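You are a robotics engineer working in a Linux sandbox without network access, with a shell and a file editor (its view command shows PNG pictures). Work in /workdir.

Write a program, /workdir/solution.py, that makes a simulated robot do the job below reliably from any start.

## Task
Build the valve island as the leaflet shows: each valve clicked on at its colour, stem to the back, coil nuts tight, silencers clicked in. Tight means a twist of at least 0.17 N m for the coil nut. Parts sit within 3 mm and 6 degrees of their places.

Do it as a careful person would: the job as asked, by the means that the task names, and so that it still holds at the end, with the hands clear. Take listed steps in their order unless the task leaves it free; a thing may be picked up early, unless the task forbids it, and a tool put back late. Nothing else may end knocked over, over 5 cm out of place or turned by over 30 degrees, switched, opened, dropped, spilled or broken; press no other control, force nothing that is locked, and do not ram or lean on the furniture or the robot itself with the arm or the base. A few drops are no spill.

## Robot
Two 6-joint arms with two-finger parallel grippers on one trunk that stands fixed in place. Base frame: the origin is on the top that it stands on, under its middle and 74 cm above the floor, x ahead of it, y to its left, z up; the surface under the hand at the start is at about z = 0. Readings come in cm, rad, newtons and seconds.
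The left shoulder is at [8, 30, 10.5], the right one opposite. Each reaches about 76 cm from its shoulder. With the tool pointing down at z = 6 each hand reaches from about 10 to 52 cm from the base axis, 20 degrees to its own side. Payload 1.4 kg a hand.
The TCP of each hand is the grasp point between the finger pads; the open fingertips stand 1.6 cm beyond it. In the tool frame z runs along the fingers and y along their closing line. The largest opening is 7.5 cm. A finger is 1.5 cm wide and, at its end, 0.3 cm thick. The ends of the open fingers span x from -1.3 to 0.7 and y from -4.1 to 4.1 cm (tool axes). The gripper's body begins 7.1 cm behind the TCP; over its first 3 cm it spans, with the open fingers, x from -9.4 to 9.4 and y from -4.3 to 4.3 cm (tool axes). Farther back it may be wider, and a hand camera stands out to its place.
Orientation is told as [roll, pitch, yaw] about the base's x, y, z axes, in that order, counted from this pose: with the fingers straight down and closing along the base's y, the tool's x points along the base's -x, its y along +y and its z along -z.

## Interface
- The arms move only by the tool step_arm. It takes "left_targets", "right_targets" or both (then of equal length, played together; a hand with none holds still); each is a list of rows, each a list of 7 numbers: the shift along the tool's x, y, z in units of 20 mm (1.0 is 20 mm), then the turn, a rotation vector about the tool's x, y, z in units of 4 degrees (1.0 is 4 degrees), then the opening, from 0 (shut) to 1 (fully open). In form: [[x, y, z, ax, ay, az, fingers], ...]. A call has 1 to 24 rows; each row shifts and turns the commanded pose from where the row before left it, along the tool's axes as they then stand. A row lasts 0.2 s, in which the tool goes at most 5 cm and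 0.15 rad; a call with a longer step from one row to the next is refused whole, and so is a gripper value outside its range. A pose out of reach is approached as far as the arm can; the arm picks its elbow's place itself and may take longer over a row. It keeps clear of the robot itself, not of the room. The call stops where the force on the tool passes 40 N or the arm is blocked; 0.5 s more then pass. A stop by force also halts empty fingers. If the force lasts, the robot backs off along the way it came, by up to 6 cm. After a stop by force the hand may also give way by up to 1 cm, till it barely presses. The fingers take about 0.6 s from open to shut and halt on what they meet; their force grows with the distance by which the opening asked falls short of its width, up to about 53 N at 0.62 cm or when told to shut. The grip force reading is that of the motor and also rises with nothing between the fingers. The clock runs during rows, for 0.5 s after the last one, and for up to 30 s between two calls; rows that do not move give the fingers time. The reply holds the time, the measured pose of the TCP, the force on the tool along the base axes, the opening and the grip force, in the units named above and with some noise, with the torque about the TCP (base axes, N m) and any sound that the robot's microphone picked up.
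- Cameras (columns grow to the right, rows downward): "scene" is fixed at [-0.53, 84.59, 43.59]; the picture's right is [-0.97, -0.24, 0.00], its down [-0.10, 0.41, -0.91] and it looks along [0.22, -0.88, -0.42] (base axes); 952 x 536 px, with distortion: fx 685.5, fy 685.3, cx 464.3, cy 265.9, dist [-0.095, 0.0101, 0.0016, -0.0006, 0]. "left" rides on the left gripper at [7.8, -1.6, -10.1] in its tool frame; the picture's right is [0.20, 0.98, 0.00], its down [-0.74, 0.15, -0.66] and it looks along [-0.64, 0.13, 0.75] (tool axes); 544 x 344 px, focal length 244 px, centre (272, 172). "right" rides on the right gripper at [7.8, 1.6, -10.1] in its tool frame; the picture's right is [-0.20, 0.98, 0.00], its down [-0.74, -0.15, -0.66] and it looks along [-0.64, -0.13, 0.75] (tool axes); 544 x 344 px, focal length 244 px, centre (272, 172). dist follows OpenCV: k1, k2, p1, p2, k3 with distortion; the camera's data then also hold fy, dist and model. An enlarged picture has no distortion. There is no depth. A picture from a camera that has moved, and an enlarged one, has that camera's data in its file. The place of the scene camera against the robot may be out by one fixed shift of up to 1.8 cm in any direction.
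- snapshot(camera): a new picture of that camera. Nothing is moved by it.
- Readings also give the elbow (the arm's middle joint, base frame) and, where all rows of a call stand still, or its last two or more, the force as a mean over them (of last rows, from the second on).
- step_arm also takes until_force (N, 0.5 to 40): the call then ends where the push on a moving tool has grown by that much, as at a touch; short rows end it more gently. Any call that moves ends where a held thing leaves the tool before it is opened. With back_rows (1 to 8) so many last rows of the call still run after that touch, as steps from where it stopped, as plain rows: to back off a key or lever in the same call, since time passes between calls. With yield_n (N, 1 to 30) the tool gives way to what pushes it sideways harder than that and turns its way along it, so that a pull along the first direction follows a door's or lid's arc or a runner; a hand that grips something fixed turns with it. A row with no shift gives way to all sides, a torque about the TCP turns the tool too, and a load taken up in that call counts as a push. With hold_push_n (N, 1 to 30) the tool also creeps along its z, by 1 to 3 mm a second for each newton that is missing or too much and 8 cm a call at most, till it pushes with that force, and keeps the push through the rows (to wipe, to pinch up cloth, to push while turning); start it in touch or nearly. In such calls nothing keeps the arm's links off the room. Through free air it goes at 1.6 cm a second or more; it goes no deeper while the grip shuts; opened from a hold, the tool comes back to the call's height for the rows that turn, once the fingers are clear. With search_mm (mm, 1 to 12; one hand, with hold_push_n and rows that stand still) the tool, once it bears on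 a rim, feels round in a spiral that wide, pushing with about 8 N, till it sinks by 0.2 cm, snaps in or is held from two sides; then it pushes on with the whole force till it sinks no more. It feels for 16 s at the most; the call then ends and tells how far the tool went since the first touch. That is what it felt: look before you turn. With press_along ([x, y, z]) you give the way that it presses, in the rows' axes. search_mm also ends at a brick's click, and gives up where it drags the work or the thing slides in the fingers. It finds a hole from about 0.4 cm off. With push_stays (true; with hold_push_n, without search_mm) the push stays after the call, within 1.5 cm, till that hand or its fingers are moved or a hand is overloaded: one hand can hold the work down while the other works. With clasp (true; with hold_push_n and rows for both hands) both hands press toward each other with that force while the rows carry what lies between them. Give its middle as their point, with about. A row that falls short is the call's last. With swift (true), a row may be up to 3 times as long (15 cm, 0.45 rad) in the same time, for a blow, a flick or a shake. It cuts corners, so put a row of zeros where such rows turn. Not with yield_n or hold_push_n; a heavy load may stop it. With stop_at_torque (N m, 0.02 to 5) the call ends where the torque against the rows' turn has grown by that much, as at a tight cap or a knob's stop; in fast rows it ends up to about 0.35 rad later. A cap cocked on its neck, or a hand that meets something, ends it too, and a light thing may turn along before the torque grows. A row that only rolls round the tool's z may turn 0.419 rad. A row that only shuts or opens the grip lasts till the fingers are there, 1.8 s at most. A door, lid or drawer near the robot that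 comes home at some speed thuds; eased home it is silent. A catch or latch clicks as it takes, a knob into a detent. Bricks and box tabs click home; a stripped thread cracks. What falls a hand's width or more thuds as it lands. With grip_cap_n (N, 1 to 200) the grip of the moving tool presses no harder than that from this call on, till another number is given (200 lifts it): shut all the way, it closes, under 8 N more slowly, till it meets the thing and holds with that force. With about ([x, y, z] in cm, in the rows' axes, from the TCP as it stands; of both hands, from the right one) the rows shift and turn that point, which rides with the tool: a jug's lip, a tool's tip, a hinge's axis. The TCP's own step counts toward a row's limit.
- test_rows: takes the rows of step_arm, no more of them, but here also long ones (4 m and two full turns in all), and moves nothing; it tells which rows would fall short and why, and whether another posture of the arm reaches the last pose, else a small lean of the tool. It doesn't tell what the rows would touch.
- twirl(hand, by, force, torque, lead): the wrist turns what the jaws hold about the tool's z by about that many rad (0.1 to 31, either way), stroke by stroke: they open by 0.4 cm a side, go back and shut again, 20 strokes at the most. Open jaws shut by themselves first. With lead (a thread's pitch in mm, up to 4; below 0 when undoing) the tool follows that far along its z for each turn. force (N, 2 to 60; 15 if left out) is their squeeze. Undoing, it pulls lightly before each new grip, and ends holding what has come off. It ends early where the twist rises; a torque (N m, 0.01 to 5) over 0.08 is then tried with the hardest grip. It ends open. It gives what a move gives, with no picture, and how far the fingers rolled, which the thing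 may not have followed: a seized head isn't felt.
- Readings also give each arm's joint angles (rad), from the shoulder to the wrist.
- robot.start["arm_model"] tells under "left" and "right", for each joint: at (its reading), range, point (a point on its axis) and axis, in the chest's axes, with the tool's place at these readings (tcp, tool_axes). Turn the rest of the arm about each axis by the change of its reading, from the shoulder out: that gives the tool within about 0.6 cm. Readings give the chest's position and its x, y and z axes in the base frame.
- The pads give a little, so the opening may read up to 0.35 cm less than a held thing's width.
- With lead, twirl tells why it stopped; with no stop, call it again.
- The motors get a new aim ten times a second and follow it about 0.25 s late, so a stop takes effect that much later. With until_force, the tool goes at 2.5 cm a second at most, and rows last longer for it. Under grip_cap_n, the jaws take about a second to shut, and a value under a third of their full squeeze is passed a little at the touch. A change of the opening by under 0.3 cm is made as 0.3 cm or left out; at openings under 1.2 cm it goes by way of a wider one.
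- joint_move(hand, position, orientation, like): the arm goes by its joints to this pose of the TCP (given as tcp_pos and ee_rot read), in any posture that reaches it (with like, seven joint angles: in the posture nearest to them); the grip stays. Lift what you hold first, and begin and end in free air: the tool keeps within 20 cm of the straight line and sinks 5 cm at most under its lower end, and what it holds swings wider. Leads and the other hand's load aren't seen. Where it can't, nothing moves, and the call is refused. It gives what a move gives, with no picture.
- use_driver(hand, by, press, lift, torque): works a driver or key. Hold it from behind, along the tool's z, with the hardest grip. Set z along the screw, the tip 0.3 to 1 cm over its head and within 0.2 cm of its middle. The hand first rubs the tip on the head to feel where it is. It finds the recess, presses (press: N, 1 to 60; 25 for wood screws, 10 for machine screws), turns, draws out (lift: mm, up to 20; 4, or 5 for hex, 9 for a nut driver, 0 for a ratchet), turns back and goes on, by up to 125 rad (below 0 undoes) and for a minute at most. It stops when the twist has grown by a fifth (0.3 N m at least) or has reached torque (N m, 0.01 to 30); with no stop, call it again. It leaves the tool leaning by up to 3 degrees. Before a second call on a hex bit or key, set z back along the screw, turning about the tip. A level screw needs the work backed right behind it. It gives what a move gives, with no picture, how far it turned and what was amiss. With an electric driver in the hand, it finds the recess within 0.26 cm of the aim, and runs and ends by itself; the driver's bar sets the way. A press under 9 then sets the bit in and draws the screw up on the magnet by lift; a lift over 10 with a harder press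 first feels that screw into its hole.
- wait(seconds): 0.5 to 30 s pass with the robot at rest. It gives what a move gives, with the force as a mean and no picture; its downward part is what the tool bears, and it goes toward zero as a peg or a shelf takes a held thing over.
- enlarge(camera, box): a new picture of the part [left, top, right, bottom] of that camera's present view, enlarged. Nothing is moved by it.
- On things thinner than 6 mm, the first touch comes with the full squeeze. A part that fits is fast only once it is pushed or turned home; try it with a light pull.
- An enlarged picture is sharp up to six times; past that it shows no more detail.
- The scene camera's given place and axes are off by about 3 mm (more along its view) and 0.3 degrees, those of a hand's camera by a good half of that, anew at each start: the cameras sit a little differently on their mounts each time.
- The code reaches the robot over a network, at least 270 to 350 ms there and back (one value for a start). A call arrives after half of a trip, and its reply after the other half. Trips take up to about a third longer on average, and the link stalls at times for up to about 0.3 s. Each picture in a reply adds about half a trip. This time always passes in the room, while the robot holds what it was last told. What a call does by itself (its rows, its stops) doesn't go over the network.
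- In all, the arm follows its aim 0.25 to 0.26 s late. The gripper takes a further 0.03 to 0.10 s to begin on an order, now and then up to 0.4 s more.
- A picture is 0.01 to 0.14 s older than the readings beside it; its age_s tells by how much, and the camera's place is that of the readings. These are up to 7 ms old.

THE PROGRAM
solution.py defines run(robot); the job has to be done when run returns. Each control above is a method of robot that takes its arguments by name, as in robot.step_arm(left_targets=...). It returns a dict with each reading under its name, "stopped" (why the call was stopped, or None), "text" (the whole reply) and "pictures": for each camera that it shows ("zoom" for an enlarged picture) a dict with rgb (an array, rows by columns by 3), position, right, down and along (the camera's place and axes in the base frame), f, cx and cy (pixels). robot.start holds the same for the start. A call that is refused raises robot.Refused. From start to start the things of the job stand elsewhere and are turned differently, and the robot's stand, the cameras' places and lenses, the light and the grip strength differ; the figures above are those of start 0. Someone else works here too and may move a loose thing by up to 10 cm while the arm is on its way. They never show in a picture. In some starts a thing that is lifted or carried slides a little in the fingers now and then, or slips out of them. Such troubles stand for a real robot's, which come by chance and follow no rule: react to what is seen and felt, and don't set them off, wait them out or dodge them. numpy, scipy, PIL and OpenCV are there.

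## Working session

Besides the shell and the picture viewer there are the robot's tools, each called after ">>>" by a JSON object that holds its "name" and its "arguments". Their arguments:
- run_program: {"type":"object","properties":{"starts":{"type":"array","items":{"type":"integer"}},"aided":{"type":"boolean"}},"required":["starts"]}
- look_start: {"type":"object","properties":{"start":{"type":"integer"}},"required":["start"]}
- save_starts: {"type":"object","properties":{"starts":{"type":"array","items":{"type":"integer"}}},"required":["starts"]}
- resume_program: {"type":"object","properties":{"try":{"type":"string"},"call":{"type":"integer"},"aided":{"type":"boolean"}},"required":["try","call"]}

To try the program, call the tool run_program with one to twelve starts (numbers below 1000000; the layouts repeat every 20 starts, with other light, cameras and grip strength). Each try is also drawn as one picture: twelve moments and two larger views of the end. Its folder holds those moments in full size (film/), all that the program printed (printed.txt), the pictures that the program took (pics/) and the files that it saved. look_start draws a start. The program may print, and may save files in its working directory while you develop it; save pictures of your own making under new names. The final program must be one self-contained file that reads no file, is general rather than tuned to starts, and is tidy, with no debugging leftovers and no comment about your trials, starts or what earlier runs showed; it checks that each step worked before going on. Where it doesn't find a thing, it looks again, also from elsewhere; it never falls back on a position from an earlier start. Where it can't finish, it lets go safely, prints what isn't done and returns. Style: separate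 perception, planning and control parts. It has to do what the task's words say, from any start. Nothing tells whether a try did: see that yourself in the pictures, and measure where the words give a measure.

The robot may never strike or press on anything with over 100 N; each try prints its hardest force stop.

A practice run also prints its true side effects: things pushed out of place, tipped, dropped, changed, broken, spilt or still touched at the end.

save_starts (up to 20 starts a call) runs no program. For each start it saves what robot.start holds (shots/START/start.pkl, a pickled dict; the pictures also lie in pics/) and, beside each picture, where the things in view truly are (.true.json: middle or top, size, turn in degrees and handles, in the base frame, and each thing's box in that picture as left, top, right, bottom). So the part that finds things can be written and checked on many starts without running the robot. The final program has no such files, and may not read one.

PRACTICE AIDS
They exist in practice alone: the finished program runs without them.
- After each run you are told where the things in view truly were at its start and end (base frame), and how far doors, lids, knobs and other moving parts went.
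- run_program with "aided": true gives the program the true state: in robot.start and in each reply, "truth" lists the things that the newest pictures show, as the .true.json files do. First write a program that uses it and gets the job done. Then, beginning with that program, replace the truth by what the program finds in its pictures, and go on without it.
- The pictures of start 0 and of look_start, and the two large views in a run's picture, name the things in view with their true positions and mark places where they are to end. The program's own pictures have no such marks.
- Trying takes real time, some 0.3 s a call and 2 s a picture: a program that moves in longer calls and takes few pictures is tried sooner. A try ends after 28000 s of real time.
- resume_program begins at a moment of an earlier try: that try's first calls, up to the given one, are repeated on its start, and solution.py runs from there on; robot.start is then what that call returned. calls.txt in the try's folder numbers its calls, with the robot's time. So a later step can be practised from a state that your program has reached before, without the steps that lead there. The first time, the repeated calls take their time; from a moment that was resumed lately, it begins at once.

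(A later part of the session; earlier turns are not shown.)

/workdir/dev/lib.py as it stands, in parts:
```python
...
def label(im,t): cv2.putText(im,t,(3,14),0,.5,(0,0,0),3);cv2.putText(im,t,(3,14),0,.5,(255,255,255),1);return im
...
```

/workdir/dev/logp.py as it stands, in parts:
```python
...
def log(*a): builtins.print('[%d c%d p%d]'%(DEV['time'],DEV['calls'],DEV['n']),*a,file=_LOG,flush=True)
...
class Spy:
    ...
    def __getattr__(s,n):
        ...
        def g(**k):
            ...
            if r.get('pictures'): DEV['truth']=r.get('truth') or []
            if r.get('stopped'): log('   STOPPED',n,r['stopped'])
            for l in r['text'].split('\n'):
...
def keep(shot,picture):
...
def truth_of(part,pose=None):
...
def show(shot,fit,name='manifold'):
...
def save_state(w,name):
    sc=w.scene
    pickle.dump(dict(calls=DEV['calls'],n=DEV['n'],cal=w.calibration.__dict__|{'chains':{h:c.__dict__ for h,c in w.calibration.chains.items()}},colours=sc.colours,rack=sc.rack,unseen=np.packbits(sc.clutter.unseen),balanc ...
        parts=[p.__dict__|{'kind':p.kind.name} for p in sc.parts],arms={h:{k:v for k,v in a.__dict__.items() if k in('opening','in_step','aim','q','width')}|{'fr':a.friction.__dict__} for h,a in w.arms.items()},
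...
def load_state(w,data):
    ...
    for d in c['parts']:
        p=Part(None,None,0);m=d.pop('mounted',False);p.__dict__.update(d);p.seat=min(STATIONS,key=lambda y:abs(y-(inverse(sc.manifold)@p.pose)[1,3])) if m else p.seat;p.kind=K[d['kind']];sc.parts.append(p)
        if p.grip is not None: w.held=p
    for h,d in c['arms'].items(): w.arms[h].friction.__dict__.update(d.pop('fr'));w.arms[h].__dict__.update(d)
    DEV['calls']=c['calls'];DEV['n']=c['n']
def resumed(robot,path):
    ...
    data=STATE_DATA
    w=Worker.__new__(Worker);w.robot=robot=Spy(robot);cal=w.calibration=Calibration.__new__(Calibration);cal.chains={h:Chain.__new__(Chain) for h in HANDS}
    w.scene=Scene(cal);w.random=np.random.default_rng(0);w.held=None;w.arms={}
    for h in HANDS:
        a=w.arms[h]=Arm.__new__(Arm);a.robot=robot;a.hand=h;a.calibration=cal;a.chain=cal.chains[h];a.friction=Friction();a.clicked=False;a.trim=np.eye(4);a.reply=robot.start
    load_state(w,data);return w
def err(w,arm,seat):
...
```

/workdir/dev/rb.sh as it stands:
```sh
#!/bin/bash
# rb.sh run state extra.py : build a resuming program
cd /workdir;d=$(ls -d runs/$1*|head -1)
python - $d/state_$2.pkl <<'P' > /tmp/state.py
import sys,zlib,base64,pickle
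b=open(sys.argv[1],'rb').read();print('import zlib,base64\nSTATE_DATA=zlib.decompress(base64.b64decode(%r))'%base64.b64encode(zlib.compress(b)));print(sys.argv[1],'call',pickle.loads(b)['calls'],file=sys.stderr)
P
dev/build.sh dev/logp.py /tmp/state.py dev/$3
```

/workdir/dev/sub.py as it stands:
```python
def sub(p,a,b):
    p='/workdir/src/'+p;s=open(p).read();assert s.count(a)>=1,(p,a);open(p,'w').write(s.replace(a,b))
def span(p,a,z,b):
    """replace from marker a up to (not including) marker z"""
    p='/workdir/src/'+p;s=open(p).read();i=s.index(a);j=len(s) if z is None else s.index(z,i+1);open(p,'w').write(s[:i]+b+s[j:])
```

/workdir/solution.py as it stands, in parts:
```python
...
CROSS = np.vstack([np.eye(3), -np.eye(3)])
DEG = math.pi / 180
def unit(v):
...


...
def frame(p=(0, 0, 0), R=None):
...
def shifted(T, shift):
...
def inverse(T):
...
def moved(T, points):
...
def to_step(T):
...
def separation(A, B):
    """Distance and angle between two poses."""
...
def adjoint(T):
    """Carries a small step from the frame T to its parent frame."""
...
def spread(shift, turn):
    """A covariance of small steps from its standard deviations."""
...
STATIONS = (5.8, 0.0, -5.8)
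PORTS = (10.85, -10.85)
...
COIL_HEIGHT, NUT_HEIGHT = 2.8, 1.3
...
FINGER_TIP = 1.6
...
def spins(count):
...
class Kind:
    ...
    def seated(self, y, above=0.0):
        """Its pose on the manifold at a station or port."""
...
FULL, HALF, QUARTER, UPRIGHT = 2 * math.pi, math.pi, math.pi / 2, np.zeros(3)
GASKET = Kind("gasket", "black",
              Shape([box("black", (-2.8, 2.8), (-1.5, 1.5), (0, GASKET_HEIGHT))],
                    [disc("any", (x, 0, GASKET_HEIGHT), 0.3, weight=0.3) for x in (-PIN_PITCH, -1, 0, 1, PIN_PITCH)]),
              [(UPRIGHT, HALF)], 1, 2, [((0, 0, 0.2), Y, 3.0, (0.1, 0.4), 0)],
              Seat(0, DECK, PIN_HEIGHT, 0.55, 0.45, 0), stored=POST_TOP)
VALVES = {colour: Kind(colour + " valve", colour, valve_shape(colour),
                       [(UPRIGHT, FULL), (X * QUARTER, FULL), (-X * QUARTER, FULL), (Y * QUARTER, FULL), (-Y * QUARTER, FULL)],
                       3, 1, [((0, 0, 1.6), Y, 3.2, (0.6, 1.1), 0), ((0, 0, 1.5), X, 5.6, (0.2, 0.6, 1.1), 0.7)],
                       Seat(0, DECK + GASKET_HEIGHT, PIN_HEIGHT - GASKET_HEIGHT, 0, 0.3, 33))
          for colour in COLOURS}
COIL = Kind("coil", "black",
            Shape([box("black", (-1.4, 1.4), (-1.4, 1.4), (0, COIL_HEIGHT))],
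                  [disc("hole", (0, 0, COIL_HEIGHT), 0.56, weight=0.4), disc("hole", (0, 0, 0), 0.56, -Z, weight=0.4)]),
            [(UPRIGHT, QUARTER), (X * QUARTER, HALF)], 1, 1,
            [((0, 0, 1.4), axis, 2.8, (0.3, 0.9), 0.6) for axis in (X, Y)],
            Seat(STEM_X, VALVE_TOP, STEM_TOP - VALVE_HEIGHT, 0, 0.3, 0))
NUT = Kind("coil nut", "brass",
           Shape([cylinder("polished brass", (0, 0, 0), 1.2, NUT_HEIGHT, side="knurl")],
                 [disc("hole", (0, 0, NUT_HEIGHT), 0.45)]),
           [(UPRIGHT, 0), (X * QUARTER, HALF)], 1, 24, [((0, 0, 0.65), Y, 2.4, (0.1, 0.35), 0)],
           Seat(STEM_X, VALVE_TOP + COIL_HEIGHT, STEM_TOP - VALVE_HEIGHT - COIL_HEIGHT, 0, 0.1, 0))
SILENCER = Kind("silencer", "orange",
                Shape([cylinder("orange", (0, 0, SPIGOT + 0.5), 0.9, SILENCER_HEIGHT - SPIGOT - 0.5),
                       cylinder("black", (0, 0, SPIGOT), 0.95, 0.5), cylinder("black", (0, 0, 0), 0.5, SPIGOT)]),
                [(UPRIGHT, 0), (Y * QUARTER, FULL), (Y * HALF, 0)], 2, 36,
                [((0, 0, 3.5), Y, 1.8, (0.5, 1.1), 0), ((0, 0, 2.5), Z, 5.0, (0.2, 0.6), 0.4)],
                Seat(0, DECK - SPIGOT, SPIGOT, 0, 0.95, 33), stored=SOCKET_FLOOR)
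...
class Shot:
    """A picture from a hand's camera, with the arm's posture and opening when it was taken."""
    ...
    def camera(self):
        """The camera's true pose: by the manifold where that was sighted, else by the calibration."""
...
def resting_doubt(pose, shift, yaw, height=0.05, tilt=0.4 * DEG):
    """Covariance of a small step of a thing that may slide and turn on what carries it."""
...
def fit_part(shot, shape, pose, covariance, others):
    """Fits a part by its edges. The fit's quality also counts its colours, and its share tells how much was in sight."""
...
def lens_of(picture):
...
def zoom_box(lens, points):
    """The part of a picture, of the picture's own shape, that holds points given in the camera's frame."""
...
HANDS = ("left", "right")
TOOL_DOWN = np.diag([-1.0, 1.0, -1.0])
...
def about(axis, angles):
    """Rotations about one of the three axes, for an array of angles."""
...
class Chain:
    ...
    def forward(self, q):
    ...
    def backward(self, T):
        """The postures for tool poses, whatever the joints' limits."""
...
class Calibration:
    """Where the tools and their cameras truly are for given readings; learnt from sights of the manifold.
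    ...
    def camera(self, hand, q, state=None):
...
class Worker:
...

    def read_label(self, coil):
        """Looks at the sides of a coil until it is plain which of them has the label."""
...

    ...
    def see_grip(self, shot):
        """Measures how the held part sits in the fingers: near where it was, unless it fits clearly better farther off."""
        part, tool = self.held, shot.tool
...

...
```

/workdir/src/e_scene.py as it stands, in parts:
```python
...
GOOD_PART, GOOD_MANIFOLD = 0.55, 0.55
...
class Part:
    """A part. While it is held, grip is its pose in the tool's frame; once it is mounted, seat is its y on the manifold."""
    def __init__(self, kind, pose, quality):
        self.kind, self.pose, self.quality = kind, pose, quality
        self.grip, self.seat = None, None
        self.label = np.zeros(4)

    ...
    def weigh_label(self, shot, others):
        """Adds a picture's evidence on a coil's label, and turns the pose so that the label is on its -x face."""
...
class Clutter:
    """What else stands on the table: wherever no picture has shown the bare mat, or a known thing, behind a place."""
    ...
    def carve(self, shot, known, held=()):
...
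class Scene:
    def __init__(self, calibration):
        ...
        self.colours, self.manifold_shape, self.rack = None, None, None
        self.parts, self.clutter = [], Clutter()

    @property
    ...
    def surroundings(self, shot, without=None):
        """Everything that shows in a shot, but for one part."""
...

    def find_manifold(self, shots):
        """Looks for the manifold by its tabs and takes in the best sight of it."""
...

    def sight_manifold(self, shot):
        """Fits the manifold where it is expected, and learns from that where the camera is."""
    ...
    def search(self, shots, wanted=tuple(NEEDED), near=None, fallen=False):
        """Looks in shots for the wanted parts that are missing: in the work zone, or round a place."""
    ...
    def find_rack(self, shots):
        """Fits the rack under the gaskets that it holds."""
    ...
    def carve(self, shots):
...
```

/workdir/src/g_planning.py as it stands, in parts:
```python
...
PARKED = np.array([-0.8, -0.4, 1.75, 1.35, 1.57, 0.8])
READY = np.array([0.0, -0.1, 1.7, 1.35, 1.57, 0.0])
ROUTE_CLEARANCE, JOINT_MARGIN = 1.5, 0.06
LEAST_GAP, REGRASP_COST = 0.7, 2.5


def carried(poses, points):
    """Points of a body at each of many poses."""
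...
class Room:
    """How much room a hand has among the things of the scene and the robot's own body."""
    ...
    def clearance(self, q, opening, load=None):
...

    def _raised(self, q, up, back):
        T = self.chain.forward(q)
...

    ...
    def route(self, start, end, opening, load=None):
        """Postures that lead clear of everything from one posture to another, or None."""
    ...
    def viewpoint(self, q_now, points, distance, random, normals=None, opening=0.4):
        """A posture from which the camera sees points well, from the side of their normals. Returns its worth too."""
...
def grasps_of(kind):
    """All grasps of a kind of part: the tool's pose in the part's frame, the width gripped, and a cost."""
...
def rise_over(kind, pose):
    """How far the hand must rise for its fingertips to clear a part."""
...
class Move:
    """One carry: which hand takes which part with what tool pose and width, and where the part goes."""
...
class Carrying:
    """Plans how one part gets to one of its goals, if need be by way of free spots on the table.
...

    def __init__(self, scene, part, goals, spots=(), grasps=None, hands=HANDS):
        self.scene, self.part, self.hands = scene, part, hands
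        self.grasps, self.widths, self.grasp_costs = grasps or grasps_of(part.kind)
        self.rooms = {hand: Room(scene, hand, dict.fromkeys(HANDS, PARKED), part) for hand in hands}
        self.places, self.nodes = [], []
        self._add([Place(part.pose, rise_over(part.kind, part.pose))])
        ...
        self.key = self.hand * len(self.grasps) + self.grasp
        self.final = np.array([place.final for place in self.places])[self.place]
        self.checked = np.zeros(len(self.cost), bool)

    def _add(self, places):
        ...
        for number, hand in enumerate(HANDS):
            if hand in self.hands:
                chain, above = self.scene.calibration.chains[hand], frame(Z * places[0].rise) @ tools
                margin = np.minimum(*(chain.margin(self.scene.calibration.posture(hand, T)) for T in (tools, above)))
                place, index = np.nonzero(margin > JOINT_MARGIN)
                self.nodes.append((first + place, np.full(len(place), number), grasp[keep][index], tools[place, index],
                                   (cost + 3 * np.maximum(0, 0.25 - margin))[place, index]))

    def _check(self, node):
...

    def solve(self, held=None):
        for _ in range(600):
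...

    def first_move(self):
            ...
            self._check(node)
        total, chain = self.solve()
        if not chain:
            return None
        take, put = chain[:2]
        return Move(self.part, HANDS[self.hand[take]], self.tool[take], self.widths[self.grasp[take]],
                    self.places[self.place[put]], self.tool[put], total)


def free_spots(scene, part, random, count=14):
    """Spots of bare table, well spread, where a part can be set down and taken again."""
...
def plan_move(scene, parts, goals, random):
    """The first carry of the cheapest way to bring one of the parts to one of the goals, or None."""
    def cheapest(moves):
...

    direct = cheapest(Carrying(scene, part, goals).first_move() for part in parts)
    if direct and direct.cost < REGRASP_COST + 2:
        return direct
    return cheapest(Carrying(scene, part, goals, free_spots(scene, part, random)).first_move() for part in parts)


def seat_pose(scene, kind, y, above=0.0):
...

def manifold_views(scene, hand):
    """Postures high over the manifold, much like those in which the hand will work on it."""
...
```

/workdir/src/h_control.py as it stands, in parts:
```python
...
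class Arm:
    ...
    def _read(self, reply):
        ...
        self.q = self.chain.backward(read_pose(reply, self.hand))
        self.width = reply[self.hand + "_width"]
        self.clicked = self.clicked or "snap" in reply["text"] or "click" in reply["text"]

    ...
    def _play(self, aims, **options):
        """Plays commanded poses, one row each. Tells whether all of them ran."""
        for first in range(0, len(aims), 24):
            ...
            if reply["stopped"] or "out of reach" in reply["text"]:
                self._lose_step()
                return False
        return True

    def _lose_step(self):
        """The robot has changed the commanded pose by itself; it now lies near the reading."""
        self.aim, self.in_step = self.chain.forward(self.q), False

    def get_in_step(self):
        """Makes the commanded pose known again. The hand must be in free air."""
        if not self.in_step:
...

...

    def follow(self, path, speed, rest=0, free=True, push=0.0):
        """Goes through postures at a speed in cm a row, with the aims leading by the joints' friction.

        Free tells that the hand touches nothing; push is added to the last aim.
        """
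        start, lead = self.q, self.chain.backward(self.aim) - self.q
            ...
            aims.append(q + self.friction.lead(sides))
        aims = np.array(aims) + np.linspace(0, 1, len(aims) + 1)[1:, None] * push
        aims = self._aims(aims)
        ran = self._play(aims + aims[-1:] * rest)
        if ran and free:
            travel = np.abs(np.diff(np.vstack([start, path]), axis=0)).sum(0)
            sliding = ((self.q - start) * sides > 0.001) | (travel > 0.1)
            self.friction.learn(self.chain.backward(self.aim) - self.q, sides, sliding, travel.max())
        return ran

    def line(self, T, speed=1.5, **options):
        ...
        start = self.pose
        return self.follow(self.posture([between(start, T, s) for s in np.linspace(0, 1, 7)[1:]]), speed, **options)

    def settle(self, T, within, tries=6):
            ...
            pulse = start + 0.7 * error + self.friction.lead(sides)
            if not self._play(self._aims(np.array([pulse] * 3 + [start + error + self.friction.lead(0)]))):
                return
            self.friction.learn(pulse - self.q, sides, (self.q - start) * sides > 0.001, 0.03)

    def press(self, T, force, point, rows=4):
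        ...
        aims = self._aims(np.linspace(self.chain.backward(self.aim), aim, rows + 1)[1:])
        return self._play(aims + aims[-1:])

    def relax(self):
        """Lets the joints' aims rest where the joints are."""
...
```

```bash
cd /workdir; cut -c1-330 runs/024*/log.txt; tail -5 runs/024*/printed.txt
```

```text
[0 c445 p94] nut [25.2, 13.6, 9.5] y-27.0 t0 solenoid [25.2, 13.6, 7.4] y-91.0 t0 red valve [24.2, 13.6, 6.4] y-90.0 t0 {'name': 'coil nut', 'centre': [25.2, 13.6, 9.5], 'size': [2.4, 2.4, 1.3], 'yaw': -27.0, 'tilt': 0, 'foot_top_z': [8.8, 10.1]}
[1046 c448 p94]  turn q6 1.256 [-0.01 -0.09  9.22] lead [  7.52  12.53 -26.39   3.04 -10.91 -13.98] F [-2.1, 2.4, 0.0] T [0.05, 0.08, 0.03] w 2.3 26.0
[1046 c449 p95] nut [25.2, 13.7, 9.5] y-47.0 t0 solenoid [25.2, 13.6, 7.4] y-91.0 t0 red valve [24.2, 13.7, 6.4] y-90.0 t0 {'name': 'coil nut', 'centre': [25.2, 13.7, 9.5], 'size': [2.4, 2.4, 1.3], 'yaw': -47.0, 'tilt': 0, 'foot_top_z': [8.8, 10.1]}
[1048 c450 p95]  turn q6 0.932 [-0.02  0.02  9.23] lead [  9.79  14.34 -27.49  17.96   3.41 -13.79] F [-2.7, 1.7, 0.5] T [0.01, 0.03, 0.06] w 2.3 25.4
[1051 c451 p95]  turn q6 0.622 [-0.04  0.03  9.23] lead [  9.25  13.05 -25.95  15.8    2.06 -14.49] F [-2.8, 2.4, -0.4] T [-0.02, 0.02, 0.11] w 2.3 26.1
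[1053 c452 p95]  turn q6 0.322 [-0.05 -0.02  9.23] lead [  5.68  15.14 -27.71  19.02  -1.27 -17.14] F [-1.0, 2.8, 0.1] T [-0.03, 0.08, 0.03] w 2.3 25.3
[1053 c453 p96] nut [25.2, 13.6, 9.5] y-106.0 t0 solenoid [25.2, 13.6, 7.4] y-91.0 t0 red valve [24.2, 13.6, 6.4] y-90.0 t0 {'name': 'coil nut', 'centre': [25.2, 13.6, 9.5], 'size': [2.4, 2.4, 1.3], 'yaw': -106.0, 'tilt': 0, 'foot_top_z': [8.8, 10.1]}
[1056 c454 p96]  turn q6 0.018 [-0.05 -0.02  9.23] lead [ 10.46  11.36 -24.32  16.09  -9.08 -11.43] F [-2.6, 2.3, 0.1] T [0.0, -0.12, 0.09] w 2.3 25.1
[1058 c455 p96]  turn q6 -0.280 [ 0.01 -0.02  9.28] lead [  7.12 -14.57   7.71   9.3   -0.4  -11.72] F [1.8, -3.0, 2.5] T [-0.05, -0.06, 0.08] w 2.3 25.0
[1060 c456 p96]  turn q6 -0.575 [ 0.05 -0.07  9.27] lead [  8.34 -13.28   6.81  -0.11  -1.67 -18.44] F [1.7, -2.5, 3.4] T [-0.03, -0.09, 0.12] w 2.29 25.3
[1060 c457 p97] nut [25.2, 13.6, 9.5] y-166.0 t0 solenoid [25.2, 13.6, 7.4] y-91.0 t0 red valve [24.2, 13.6, 6.4] y-90.0 t0 {'name': 'coil nut', 'centre': [25.2, 13.6, 9.5], 'size': [2.4, 2.4, 1.3], 'yaw': -166.0, 'tilt': 0, 'foot_top_z': [8.8, 10.1]}
[1063 c458 p97]  turn q6 -0.886 [ 0.08 -0.01  9.26] lead [  7.7  -11.55   3.98   2.29  -3.38 -16.83] F [1.9, -2.1, 3.6] T [-0.04, -0.05, 0.05] w 2.23 22.1
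[1065 c459 p97]  turn q6 -1.194 [ 0.05 -0.02  9.25] lead [ 11.67 -13.69   6.63  18.46 -12.63 -30.89] F [2.3, -3.0, 2.4] T [0.0, -0.01, 0.25] w 2.15 24.3
[1068 c460 p97]  turn q6 -1.522 [0.11 0.04 9.25] lead [ 10.66 -11.26   3.31  23.95  -1.5  -41.57] F [3.4, -1.8, 2.4] T [-0.03, 0.03, 0.37] w 2.26 28.8
[1068 c461 p98] nut [25.2, 13.6, 9.4] y165.0 t0 solenoid [25.2, 13.6, 7.4] y-91.0 t0 red valve [24.2, 13.6, 6.4] y-90.0 t0 {'name': 'coil nut', 'centre': [25.2, 13.6, 9.4], 'size': [2.4, 2.4, 1.3], 'yaw': 165.0, 'tilt': 0, 'foot_top_z': [8.8, 10.1]}
[1071 c463 p98]  open q6 -1.525 [0.16 0.   9.24] lead [  4.55  -4.13 -10.58  10.15  -8.26   6.97] F [1.2, -0.2, 0.5] T [-0.01, 0.03, -0.05] w 5.15 0.0
[1081 c466 p99] nut [25.2, 13.6, 9.4] y165.0 t0 solenoid [25.2, 13.6, 7.4] y-91.0 t0 red valve [24.2, 13.6, 6.4] y-90.0 t0 {'name': 'coil nut', 'centre': [25.2, 13.6, 9.4], 'size': [2.4, 2.4, 1.3], 'yaw': 165.0, 'tilt': 0, 'foot_top_z': [8.8, 10.1]}
[1090 c470 p99]  turn q6 1.288 [ 0.17 -0.09  9.23] lead [  8.84  12.1  -23.43  -2.9   -5.66 -45.91] F [-2.5, 1.7, -0.2] T [0.07, 0.01, 0.37] w 2.24 28.0
[1090 c471 p100] nut [25.2, 13.6, 9.4] y165.0 t0 solenoid [25.2, 13.6, 7.4] y-92.0 t0 red valve [24.2, 13.6, 6.4] y-91.0 t0 {'name': 'coil nut', 'centre': [25.2, 13.6, 9.4], 'size': [2.4, 2.4, 1.3], 'yaw': 165.0, 'tilt': 0, 'foot_top_z': [8.8, 10.1]}
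[1093 c472 p100]  turn q6 0.942 [ 0.21 -0.08  9.22] lead [  8.28  16.58 -27.04   9.64   0.92 -23.3 ] F [-1.4, 1.3, -0.6] T [0.05, 0.06, 0.18] w 2.28 26.8
[1095 c473 p100]  turn q6 0.659 [ 0.05 -0.1   9.2 ] lead [  9.41  14.77 -26.95  16.52  -0.79 -50.53] F [-1.7, 1.8, -0.9] T [0.0, 0.02, 0.39] w 2.18 21.3
[1097 c474 p100]  turn q6 0.342 [-0.18 -0.07  9.21] lead [  2.71  18.38 -30.66  15.88  -3.19 -36.35] F [-2.3, 2.0, -0.3] T [0.01, -0.01, 0.22] w 2.3 27.3
[1097 c475 p101] nut [25.2, 13.6, 9.4] y164.0 t0 solenoid [25.2, 13.6, 7.4] y-92.0 t0 red valve [24.2, 13.6, 6.4] y-91.0 t0 {'name': 'coil nut', 'centre': [25.2, 13.6, 9.4], 'size': [2.4, 2.4, 1.3], 'yaw': 164.0, 'tilt': 0, 'foot_top_z': [8.8, 10.1]}
[1100 c476 p101]  turn q6 0.036 [-0.04 -0.09  9.23] lead [  7.38  14.38 -25.    16.73 -10.79 -28.71] F [-1.1, 1.7, -0.2] T [0.05, -0.01, 0.18] w 2.17 20.9
[1102 c477 p101]  turn q6 -0.247 [-0.04 -0.01  9.25] lead [ 10.03 -12.     6.27  11.39   1.61 -43.03] F [2.9, -2.8, 3.2] T [0.0, -0.06, 0.29] w 2.29 27.0
[1105 c478 p101]  turn q6 -0.576 [ 0.06 -0.09  9.22] lead [  3.78 -13.92   7.04  -2.68  -3.51 -16.15] F [2.7, -2.6, 4.0] T [0.03, 0.0, 0.05] w 2.2 21.8
[1105 c479 p102] nut [25.2, 13.6, 9.4] y163.0 t0 solenoid [25.2, 13.5, 7.4] y-92.0 t0 red valve [24.2, 13.6, 6.4] y-91.0 t0 {'name': 'coil nut', 'centre': [25.2, 13.6, 9.4], 'size': [2.4, 2.4, 1.3], 'yaw': 163.0, 'tilt': 0, 'foot_top_z': [8.8, 10.1]}
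[1108 c480 p102]  turn q6 -0.863 [ 0.07 -0.12  9.21] lead [ 12.03  -5.89   0.95  13.29  -7.2  -39.04] F [2.8, -2.3, 4.0] T [0.01, 0.01, 0.35] w 2.26 27.8
[1110 c481 p102]  turn q6 -1.206 [ 0.15 -0.04  9.22] lead [  3.8  -15.2    6.72  16.71  -6.65 -17.73] F [3.5, -2.6, 2.1] T [-0.02, 0.09, 0.09] w 2.26 25.4
[1113 c482 p102]  turn q6 -1.511 [ 0.03 -0.17  9.22] lead [  7.47 -11.28   5.47  26.06  -5.67 -51.27] F [2.2, -2.8, 2.5] T [-0.07, 0.04, 0.41] w 2.21 28.8
[1113 c483 p103] nut [25.2, 13.6, 9.4] y162.0 t0 solenoid [25.2, 13.5, 7.4] y-92.0 t0 red valve [24.2, 13.6, 6.4] y-91.0 t0 {'name': 'coil nut', 'centre': [25.2, 13.6, 9.4], 'size': [2.4, 2.4, 1.3], 'yaw': 162.0, 'tilt': 0, 'foot_top_z': [8.8, 10.1]}
[1116 c485 p103]  open q6 -1.512 [ 0.1  -0.2   9.22] lead [  1.58  -1.15 -11.66   9.26  -8.56   7.2 ] F [0.9, 0.4, 0.1] T [0.03, 0.01, 0.0] w 5.21 0.2
[1126 c488 p104] nut [25.2, 13.6, 9.4] y162.0 t0 solenoid [25.2, 13.5, 7.4] y-92.0 t0 red valve [24.2, 13.6, 6.4] y-91.0 t0 {'name': 'coil nut', 'centre': [25.2, 13.6, 9.4], 'size': [2.4, 2.4, 1.3], 'yaw': 162.0, 'tilt': 0, 'foot_top_z': [8.8, 10.1]}
[1132 c491 p104]  turn q6 1.298 [ 0.07 -0.17  9.23] lead [ 11.14  10.63 -25.75  -9.16  -4.18 -63.01] F [-4.2, 1.8, -1.4] T [0.02, -0.02, 0.63] w 2.14 52.8
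[1132 c492 p105] nut [25.2, 13.6, 9.4] y157.0 t0 solenoid [25.2, 13.5, 7.4] y-92.0 t0 red valve [24.2, 13.6, 6.4] y-91.0 t0 {'name': 'coil nut', 'centre': [25.2, 13.6, 9.4], 'size': [2.4, 2.4, 1.3], 'yaw': 157.0, 'tilt': 0, 'foot_top_z': [8.8, 10.1]}
[1135 c493 p105]  turn q6 0.987 [ 0.14 -0.1   9.2 ] lead [ 14.3   13.11 -28.06  -6.24   3.93 -74.76] F [-3.4, 3.1, -0.4] T [0.02, 0.07, 0.63] w 2.24 53.0
[1138 c495 p105]  open q6 0.982 [ 0.15 -0.08  9.23] lead [  3.38  -1.8  -10.72   1.97  -6.25   6.72] F [0.8, 0.0, 0.5] T [0.01, 0.05, -0.03] w 5.26 0.1
[1141 c497 p106] nut [25.2, 13.6, 9.4] y149.0 t0 solenoid [25.2, 13.5, 7.4] y-92.0 t0 red valve [24.2, 13.6, 6.4] y-91.0 t0 {'name': 'coil nut', 'centre': [25.2, 13.6, 9.4], 'size': [2.4, 2.4, 1.3], 'yaw': 149.0, 'tilt': 0, 'foot_top_z': [8.8, 10.1]}
```

```bash
cd /workdir; cat dev/sub.py; cp -r src /tmp/src_bak1; python - <<'E'
import sys;sys.path.insert(0,'dev')
import re
def sub(f,a,b,n=1):
    s=open(f).read();assert s.count(a)>=1,(f,a);assert n!=1 or s.count(a)==1,(f,a,s.count(a));open(f,'w').write(s.replace(a,b))
f='src/h_control.py'
sub(f,'''        """Plays commanded poses, one row each. Tells whether all of them ran."""''','''        """Plays commanded poses, one row each."""''')
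sub(f,'''                self._lose_step()
                return False
        return True

    def _lose_step(self):
        """The robot has changed the commanded pose by itself; it now lies near the reading."""
        self.aim, self.in_step = self.chain.forward(self.q), False
''','''                self.aim, self.in_step = self.chain.forward(self.q), False
                raise Trouble("the %s arm was stopped: %s" % (self.hand, reply["stopped"] or "out of reach"))
''')
sub(f,'''        """Makes the commanded pose known again. The hand must be in free air."""''','''        """Makes the commanded pose known again, after a stop has changed it. The hand must be in free air."""''')
sub(f,'''    def follow(self, path, speed, rest=0, free=True, push=0.0):
        """Goes through postures at a speed in cm a row, with the aims leading by the joints' friction.

        Free tells that the hand touches nothing; push is added to the last aim.
        """''','''    def follow(self, path, speed, rest=0, free=True):
        """Goes through postures at a speed in cm a row, with the aims leading by the joints' friction.

        Rest is a number of still rows at the end; free tells that the hand touches nothing.
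        """''')
sub(f,'''        aims = np.array(aims) + np.linspace(0, 1, len(aims) + 1)[1:, None] * push
        aims = self._aims(aims)
        ran = self._play(aims + aims[-1:] * rest)
        if ran and free:''','''        aims = self._aims(np.array(aims))
        self._play(aims + aims[-1:] * rest)
        if free and self.in_step:''')
sub(f,'''travel.max())
        return ran
''','''travel.max())
''')
sub(f,'''        return self.follow(self.posture([between''','''        self.follow(self.posture([between''')
sub(f,'''            if not self._play(self._aims(np.array([pulse] * 3 + [start + error + self.friction.lead(0)]))):
                return
''','''            self._play(self._aims(np.array([pulse] * 3 + [start + error + self.friction.lead(0)])))
''')
sub(f,'''        return self._play(aims + aims[-1:])

    def relax''','''        self._play(aims + aims[-1:])

    def relax''')
sub(f,'''        self.width = reply[self.hand + "_width"]
''','''        self.width, self.twist = reply[self.hand + "_width"], reply[self.hand + "_torque"][2]
''')

f='src/g_planning.py'
sub(f,'''    def __init__(self, scene, part, goals, spots=(), grasps=None, hands=HANDS):
        self.scene, self.part, self.hands = scene, part, hands
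        self.grasps, self.widths, self.grasp_costs = grasps or grasps_of(part.kind)
        self.rooms = {hand: Room(scene, hand, dict.fromkeys(HANDS, PARKED), part) for hand in hands}
''','''    def __init__(self, scene, part, goals, random, spots=(), width=None):
        self.scene, self.part = scene, part
        self.grasps, self.widths, self.grasp_costs = grasps_of(part.kind)
        if part.grip is not None:
            self.grasps = np.concatenate([self.grasps, inverse(part.grip)[None]])
            self.widths, self.grasp_costs = np.r_[self.widths, width], np.r_[self.grasp_costs, 1.0]
        self.rooms = {hand: Room(scene, hand, dict.fromkeys(HANDS, PARKED), part) for hand in HANDS}
''')
sub(f,'''        self.final = np.array([place.final for place in self.places])[self.place]
''','''        self.cost += random.uniform(0, 0.7 * min(part.mishaps, 3), 2 * len(self.grasps))[self.key]
        self.final = np.array([place.final for place in self.places])[self.place]
''')
sub(f,'''            if hand in self.hands:
                chain, above = self.scene.calibration.chains[hand], frame(Z * places[0].rise) @ tools
                margin = np.minimum(*(chain.margin(self.scene.calibration.posture(hand, T)) for T in (tools, above)))
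                place, index = np.nonzero(margin > JOINT_MARGIN)
                self.nodes.append((first + place, np.full(len(place), number), grasp[keep][index], tools[place, index],
                                   (cost + 3 * np.maximum(0, 0.25 - margin))[place, index]))
''','''            margin = self.rooms[hand].joint_margin(tools, places[0].rise)
            place, index = np.nonzero(margin > JOINT_MARGIN)
            self.nodes.append((first + place, np.full(len(place), number), grasp[keep][index], tools[place, index],
                               (cost + 3 * np.maximum(0, 0.25 - margin))[place, index]))
''')
sub(f,'''    def _raised(self''','''    def joint_margin(self, tools, rise):
        """How far the joints stay from their limits at tool poses, and on rising from them."""
        return np.minimum(*(self.chain.margin(self.calibration.posture(self.hand, frame(Z * up) @ tools)) for up in (0, rise)))

    def _raised(self''')
sub(f,'''    def solve(self, held=None):''','''    def _solve(self, held=None):''')
sub(f,'''        total, chain = self.solve()
        if not chain:
            return None
        take, put = chain[:2]
        return Move(self.part, HANDS[self.hand[take]], self.tool[take], self.widths[self.grasp[take]],
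                    self.places[self.place[put]], self.tool[put], total)
''','''        total, chain = self._solve()
        return self._move(*chain[:2], total) if chain else None

    def move_of_held(self, hand):
        """Where the part goes next from the grip that a hand has on it."""
        total, chain = self._solve(self.key == (HANDS.index(hand) + 1) * len(self.grasps) - 1)
        return self._move(chain[0], chain[0], total) if chain else None

    def _move(self, take, put, total):
        return Move(self.part, HANDS[self.hand[take]], self.tool[take], self.widths[self.grasp[take]],
                    self.places[self.place[put]], self.tool[put], total)
''')
sub(f,'''Carrying(scene, part, goals).first_move()''','''Carrying(scene, part, goals, random).first_move()''')
sub(f,'''    return cheapest(Carrying(scene, part, goals, free_spots(scene, part, random)).first_move() for part in parts)
''','''    return cheapest(Carrying(scene, part, goals, random, free_spots(scene, part, random)).first_move() for part in parts)


def plan_held(scene, part, hand, width, goals, random):
    """The carry for a part that is in a hand already, or None."""
    return Carrying(scene, part, goals, random, free_spots(scene, part, random), width).move_of_held(hand)


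def adapted(scene, move):
    """A move with its end made to suit the grip that the hand truly has, or None if it then lacks room."""
    put = nearest_tool(move.part.kind, move.place.pose, move.part.grip, move.put)
    room = Room(scene, move.hand, dict.fromkeys(HANDS, PARKED))
    things, table = room.around(scene.calibration.posture(move.hand, put)[None], move.width + LEAST_GAP)
    if room.joint_margin(put, move.place.rise) < JOINT_MARGIN / 3 or things[0] < -0.1 or table[0] < -0.35:
        return None
    return Move(move.part, move.hand, move.tool, move.width, move.place, put, move.cost)
''')
sub(f,'''def manifold_views(scene, hand):''','''def upright_tools(pose, tip, yaws):
    """Tool poses that point down along a pose's z, with the fingertips at a height above its origin."""
    return np.array([pose @ frame(Z * (tip + FINGER_TIP), about(2, yaw) @ TOOL_DOWN) for yaw in yaws])


def plan_stroke(scene, hand, y):
    """The yaws, clockwise, of the longest stroke that a hand can give the nut at a station."""
    yaws = np.arange(FULL, -FULL, -STROKE_STEP)
    tools = upright_tools(seat_pose(scene, NUT, y), NUT_GRIP, yaws)
    runs, count = ndimage.label(Room(scene, hand, dict.fromkeys(HANDS, PARKED)).joint_margin(tools, 3) > 0.15)
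    return max((yaws[runs == n + 1] for n in range(count)), key=len, default=yaws[:0])


def plan_press(scene, part, y):
    """The hand, tool pose and opening with which the fingertips best press on the top of a part at its seat."""
    kind, choices = part.kind, []
    opening = SHUT if kind.round else STRADDLE
    yaws = np.arange(0, FULL, 30 * DEG if kind.round else HALF)
    tools = upright_tools(seat_pose(scene, kind, y), kind.shape.solids[0].corners[:, 2].max(), yaws)
    for hand in HANDS:
        room = Room(scene, hand, dict.fromkeys(HANDS, PARKED), part)
        worth = np.minimum(room.joint_margin(tools, 5), 0.3 * room.clearance(scene.calibration.posture(hand, tools), opening))
        choices += [(min(w, 0.25) - 0.03 * T[0, 0], hand, T) for w, T in zip(worth, tools) if w > 0.02]
    return max(choices, key=lambda choice: choice[0], default=(0, None, None))[1:] + (opening,)


def search_places(scene, near):
    """Places to look at for a part that is missing: round where it was last, then all over the table."""
    around = [] if near is None else [near * (1, 1, 0) + 9 * way for way in (0 * X, Y, -Y, X, -X)]
    return around + [moved(scene.manifold, (x, y, 0)) for y in (0, 20, -20, 33, -33) for x in (15, -7)]


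def manifold_views(scene, hand):''')
sub(f,'''LEAST_GAP, REGRASP_COST = 0.7, 2.5
''','''LEAST_GAP, REGRASP_COST = 0.7, 2.5
SHUT, STRADDLE = 0.4, 1.8
NUT_GRIP, STROKE_STEP = 0.45, 0.05
''')

f='src/e_scene.py'
sub(f,'''        self.grip, self.seat = None, None
''','''        self.grip, self.seat, self.mishaps = None, None, 0
''')
sub(f,'''        self.parts, self.clutter = [], Clutter()
''','''        self.parts, self.clutter, self.last_seen = [], Clutter(), {}
''')
sub(f,'''    def find_manifold(self, shots):''','''    def forget(self, part, place, fallen):
        """Notes that a part is lost near a place."""
        self.parts.remove(part)
        self.last_seen[part.kind] = (place, fallen)

    def off_seat(self, shot, part, y):
        """Fits a part that has been let go at a seat. Returns its small step from the seat, or None if it is not there."""
        seat, others = self.manifold @ part.kind.seated(y), self.surroundings(shot, part)
        guided, loose = (fit_part(shot, part.kind.shape, shifted(seat, 0.2 * Z), doubt, others) for doubt in (
            spread((0.04, 0.04, 0.35), (DEG, DEG, 3 * DEG)), spread((0.4, 0.4, 0.5), 7 * DEG)))
        fit = loose if loose.quality > guided.quality + 0.06 else guided
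        show(shot, fit, part.kind.name)  #dev
        log("  off seat", part.kind.name, "q %.2f %.2f share %.2f" % (guided.quality, loose.quality, fit.share), to_step(inverse(seat) @ fit.pose) * (1, 1, 1, 57, 57, 57), truth_of(part, fit.pose))  #dev
        if fit.quality < GOOD_PART or fit.share < 0.3:
            return None
        part.pose = fit.pose
        if part.kind is COIL:
            part.weigh_label(shot, others)
        return to_step(inverse(seat) @ part.pose) * (1, 1, 1, 1, 1, not part.kind.round)

    def find_manifold(self, shots):''')
E
cat > src/i_skills.py <<'E'


# ======================================================================================
# Control: looking, travelling, taking and setting down
# ======================================================================================

SURVEY = np.array([[0.5, -0.3, 1.9, 1.4, 2.3, -1.8], [0.5, 0, 1.7, 1.3, 1.1, 1.8], [0.2, 0, 1.7, 1.3, 0.9, 1.6],
                   [0, -0.3, 1.9, 1.4, 1.2, 1.3], [-0.5, 0, 1.5, 1.3, 1.3, 1.3], [-0.6, -0.1, 1.7, 1.4, 1.1, 1.8]])
RISEN = np.array([0, 0, 1.55, 1.35, 1.57, 0])
TRAVEL_SPEED = 3.5
FIRM_GRIP, SOFT_GRIP = 200, 14


class Worker:
    """The two arms with their cameras. One arm works at a time; the other is parked."""

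    def __init__(self, robot):
        self.robot, self.calibration = robot, Calibration(robot.start)
        self.scene, self.random = Scene(self.calibration), np.random.default_rng(0)
        self.arms = {hand: Arm(robot, hand, self.calibration) for hand in HANDS}
        self.lenses = {hand: lens_of(robot.start["pictures"][hand]) for hand in HANDS}
        self.arm, self.balance, self.held = self.arms[HANDS[0]], {}, None

    def room(self, without=None):
        return Room(self.scene, self.arm.hand, {hand: arm.q for hand, arm in self.arms.items()}, without)

    def shoot(self, points=None):
        """Takes a picture; if points are given, one that is enlarged round them."""
        hand = self.arm.hand
        if points is None:
            picture = self.robot.snapshot(camera=hand)["pictures"][hand]
        else:
            box = zoom_box(self.lenses[hand], moved(inverse(self.calibration.camera(hand, self.arm.q)), points))
            picture = self.robot.enlarge(camera=hand, box=box)["pictures"]["zoom"]
        shot = Shot(picture, hand, self.arm.width, self.calibration, self.balance.get(hand))
        if points is None:
            self.balance[hand] = shot.view.balance
        keep(shot, picture)  #dev
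        return shot

    def use(self, hand):
        if hand != self.arm.hand:
            self.park()
            self.arm = self.arms[hand]

    def park(self):
        if np.abs(self.arm.q - PARKED).max() > 0.1:
            self.travel(PARKED)

    def travel(self, q, opening=None):
        """Takes the arm to a posture by a free route."""
        arm = self.arm
        load = None if self.held is None else moved(self.held.grip, self.held.kind.shape.skin)
        arm.get_in_step()
        arm.trim = np.eye(4)
        path = self.room().route(arm.q, q, max(arm.width, opening or 0), load)
        if path is None:
            raise Trouble("no free route")
        if opening is not None:
            arm.opening = opening
        arm.follow(path, TRAVEL_SPEED, rest=1)

    def hover(self, hand, tool, rise, opening=None):
        """Takes a hand to a height above a tool pose."""
        self.use(hand)
        self.travel(self.calibration.posture(hand, shifted(tool, rise * Z)), opening)

    def rise(self, height):
        self.arm.line(shifted(self.arm.pose, height * Z), 1.0, rest=1, free=False)

    def look_at(self, points, distance, normals=None):
        """Takes a picture of points from the best viewpoint of either hand. Returns None if there is none."""
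        views = []
        for hand, arm in self.arms.items():
            room = Room(self.scene, hand, dict.fromkeys(HANDS, PARKED))
            views.append((*room.viewpoint(arm.q, points, distance, self.random, normals), hand))
        _, q, hand = max(views, key=lambda view: view[0])
        if q is None:
            return None
        self.use(hand)
        self.travel(q, SHUT)
        shot = self.shoot()
        self.scene.sight_manifold(shot)
        return shot

    def _tour(self, postures, via):
        """Takes a picture in each posture; the arm comes and goes by way of another, and ends parked."""
        self.arm.opening = SHUT
        self.arm.get_in_step()
        self.arm.follow(via[None], TRAVEL_SPEED)
        for q in postures:
            self.arm.follow(q[None], TRAVEL_SPEED, rest=1)
            yield self.shoot()
        self.arm.follow(np.array([via, PARKED]), TRAVEL_SPEED)

    def survey(self, jitter=0.0):
        """Looks over the table with both hands, calibrates them on the manifold and finds the parts."""
        scene, shots = self.scene, {}
        for hand, self.arm in self.arms.items():
            shots[hand] = list(self._tour(SURVEY + jitter * self.random.uniform(-1, 1, SURVEY.shape), RISEN))
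        found = [hand for hand in HANDS if scene.find_manifold(shots[hand])]
        if not found:
            raise Trouble("the manifold was not found")
        for shot in sum((shots[hand] for hand in found), []):
            if shot.sighted is None:
                scene.sight_manifold(shot)
        for hand in sorted(HANDS, key=found.count):
            self.arm = self.arms[hand]
            for shot in self._tour(manifold_views(scene, hand), READY):
                shots[hand].append(shot)
                if hand in found:
                    scene.sight_manifold(shot)
                elif scene.find_manifold([shot]):
                    found.append(hand)
        shots = sum((shots[hand] for hand in found), [])
        log("survey", found, [s.sighted is not None for s in shots])  #dev
        scene.search(shots, [GASKET])
        scene.find_rack(shots)
        scene.search(shots)
        scene.carve(shots)

    def find(self, kind):
        """Looks for a part that is missing, from ever new places."""
        scene, missing, shots = self.scene, self.scene.missing(kind), []
        near, fallen = scene.last_seen.pop(kind, (None, False))
        for place in search_places(scene, near):
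            shot = self.look_at(place + CROSS * (7, 7, 0), 25)
            if shot is not None:
                shots = [shot] + shots[:2]
                scene.search(shots, [kind], near, fallen)
                log("find", kind.name, place, missing, scene.missing(kind))  #dev
                if scene.missing(kind) < missing:
                    scene.carve(shots)
                    return
        scene.last_seen[kind] = (near, True)
        raise Trouble("a %s was not found" % kind.name)

    def read_label(self, coil):
        """Looks at the sides of a coil until it is plain which of them has the label."""
        for _ in range(6):
            if coil.label_known:
                return
            sides = coil.pose @ spins(4)[coil.label >= min(-1.5, coil.label.max() - 1.2)]
            shot = self.look_at((sides @ (-1.41, 0, COIL_HEIGHT / 2, 1))[:, :3], 15, -sides[:, :3, 0])
            if shot is not None:
                self.locate(coil)
            log("label", coil.label, math.degrees(math.atan2(coil.pose[1, 0], coil.pose[0, 0])) - 90, truth_of(coil))  #dev
        if not coil.label_known:
            raise Trouble("the label of a coil was not found")

    def locate(self, part):
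        """Finds the pose of a part that lies under the hand."""
        shape = part.kind.shape
        shot = self.shoot(moved(part.pose, shape.middle + (shape.reach + 1.5) * CROSS))
        others = self.scene.surroundings(shot, part)
        fit = fit_part(shot, shape, part.pose, resting_doubt(part.pose, 0.4, 6 * DEG), others)
        show(shot, fit, part.kind.name)  #dev
        if fit.quality < GOOD_PART:
            log("locate failed %.2f %.2f" % (fit.quality, fit.share), part.middle, truth_of(part))  #dev
            self.scene.forget(part, part.middle, part.mishaps > 0)
            raise Trouble("the %s is not where it was" % part.kind.name)
        part.pose, part.quality = fit.pose, fit.quality
        if part.kind is COIL:
            part.weigh_label(shot, others)

    def _opening(self, part, tool, width):
        """The widest opening for which there is room round a grasp."""
        room, q = self.room(part), self.calibration.posture(self.arm.hand, tool)[None]
        openings = np.minimum(width + np.array([2.0, 1.5, 1.1, LEAST_GAP]), FULL_OPENING)
        return next((opening for opening in openings if room.around(q, opening)[0][0] > 0.35), openings[-1])

    def take(self, move):
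        """Goes over a part, makes sure of where it is, grips it and lifts it."""
        self.use(move.hand)
        arm, part = self.arm, move.part
        rise, grasp = rise_over(part.kind, part.pose), inverse(part.pose) @ move.tool
        self.hover(move.hand, move.tool, rise, self._opening(part, move.tool, move.width))
        self.locate(part)
        tool = part.pose @ grasp
        log("take", part.kind.name, move.hand, "shift", (tool - move.tool)[:3, 3], "tilt %d" % math.degrees(math.acos(-tool[2, 2])), "open %.1f" % arm.opening, "q %.2f" % part.quality, truth_of(part), "->", move.place.y)  #dev
        if separation(tool, move.tool)[0] > 0.8 or separation(tool, move.tool)[1] > 12 * DEG:
            raise Trouble("the %s has moved" % part.kind.name)
        arm.line(shifted(tool, rise * Z))
        arm.line(tool, 1.0, rest=1)
        arm.settle(tool, 0.15, tries=3)
        miss = (arm.pose - tool)[:3, 3]
        arm.fingers(0, SOFT_GRIP if part.kind is GASKET else FIRM_GRIP)
        log("  at grasp", miss, "width", arm.width, move.width, arm.reply[arm.hand + "_grasp_force"])  #dev
        if abs(arm.width - move.width + 0.1) > 0.4:
            part.mishaps += 1
            raise Trouble("the %s was not gripped well" % part.kind.name)
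        part.grip, self.held = inverse(grasp), part
        self.rise(rise)
        self.see_grip()

    def see_grip(self, shot=None):
        """Measures how the held part sits in the fingers: near where it was, unless it fits clearly better farther off."""
        part = self.held
        if self.arm.width < EMPTY:
            raise Trouble("the %s has slipped out" % part.kind.name)
        shot = shot or self.shoot(moved(self.arm.pose @ part.grip, part.kind.shape.middle + 1.3 * part.kind.shape.reach * CROSS))
        part.grip = self.scene.fit_held(shot, part)

    def release(self, pose, rise):
        """Lets go of the held part, which then lies at a pose, and rises."""
        arm, part = self.arm, self.held
        opening = min(self._opening(part, arm.pose, arm.width), arm.width + 1.5)
        part.pose, part.grip, self.held = pose, None, None
        arm.relax()
        arm.fingers(opening)
        self.rise(rise)

    def set_down(self, move):
        self.hover(move.hand, move.put, move.place.rise)
        self.see_grip()
        tool = nearest_tool(self.held.kind, move.place.pose, self.held.grip, move.put)
        self.arm.line(shifted(tool, -0.15 * Z), 0.8, rest=1, free=False)
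        self.held.mishaps += 0
        self.release(move.place.pose, move.place.rise)

    def recover(self):
        """After trouble: notes a part that has slipped out, frees empty fingers and gets into free air."""
        arm, part = self.arm, self.held
        if part is not None:
            arm.fingers(0)
            if arm.width < EMPTY:
                self.held = None
                self.scene.forget(part, moved(arm.pose @ part.grip, part.kind.body), True)
        elif arm.opening < SHUT:
            arm.fingers(arm.width + 1.2)
        if self.room().clearance(arm.q, arm.width)[0] < ROUTE_CLEARANCE:
            self.rise(4)
        arm.get_in_step()
E
sed -i '/mishaps += 0/d' src/i_skills.py; sed -i 's/^TRAVEL_SPEED = 3.5/TRAVEL_SPEED, EMPTY = 3.5, 0.7/' src/i_skills.py
python - <<'E'
def sub(f,a,b,n=1):
    s=open(f).read();assert s.count(a)==1,(f,a,s.count(a));open(f,'w').write(s.replace(a,b))
sub('/workdir/src/e_scene.py','''    def off_seat(self''','''    def fit_held(self, shot, part):
        """A held part's pose in the tool's frame: near where it was, unless it fits clearly better farther off."""
        lever, others, best = adjoint(inverse(part.grip)), self.surroundings(shot, part), None
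        for shift, swing, turn in ((0.15, 1.5, 0.8), (0.4, 7, 1.5), (0.9, 16, 3)):
            if swing < 10 or best.quality < 0.72:
                doubt = lever @ spread((shift, 0.12, shift), np.array([turn, swing, turn]) * DEG) @ lever.T
                fit = fit_part(shot, part.kind.shape, shot.tool @ part.grip, doubt, others)
                best = fit if best is None or fit.quality > best.quality + 0.04 else best
        log("  grip", "q %.2f share %.2f" % (best.quality, best.share), to_step(inverse(shot.tool) @ best.pose @ inverse(part.grip)) * (1, 1, 1, 57, 57, 57))  #dev
        show(shot, best, part.kind.name)  #dev
        return inverse(shot.tool) @ best.pose if best.quality > 0.4 else part.grip

    def off_seat(self''')
sub('/workdir/src/i_skills.py','''        """Measures how the held part sits in the fingers: near where it was, unless it fits clearly better farther off."""''','''        """Measures how the held part sits in the fingers."""''')
E
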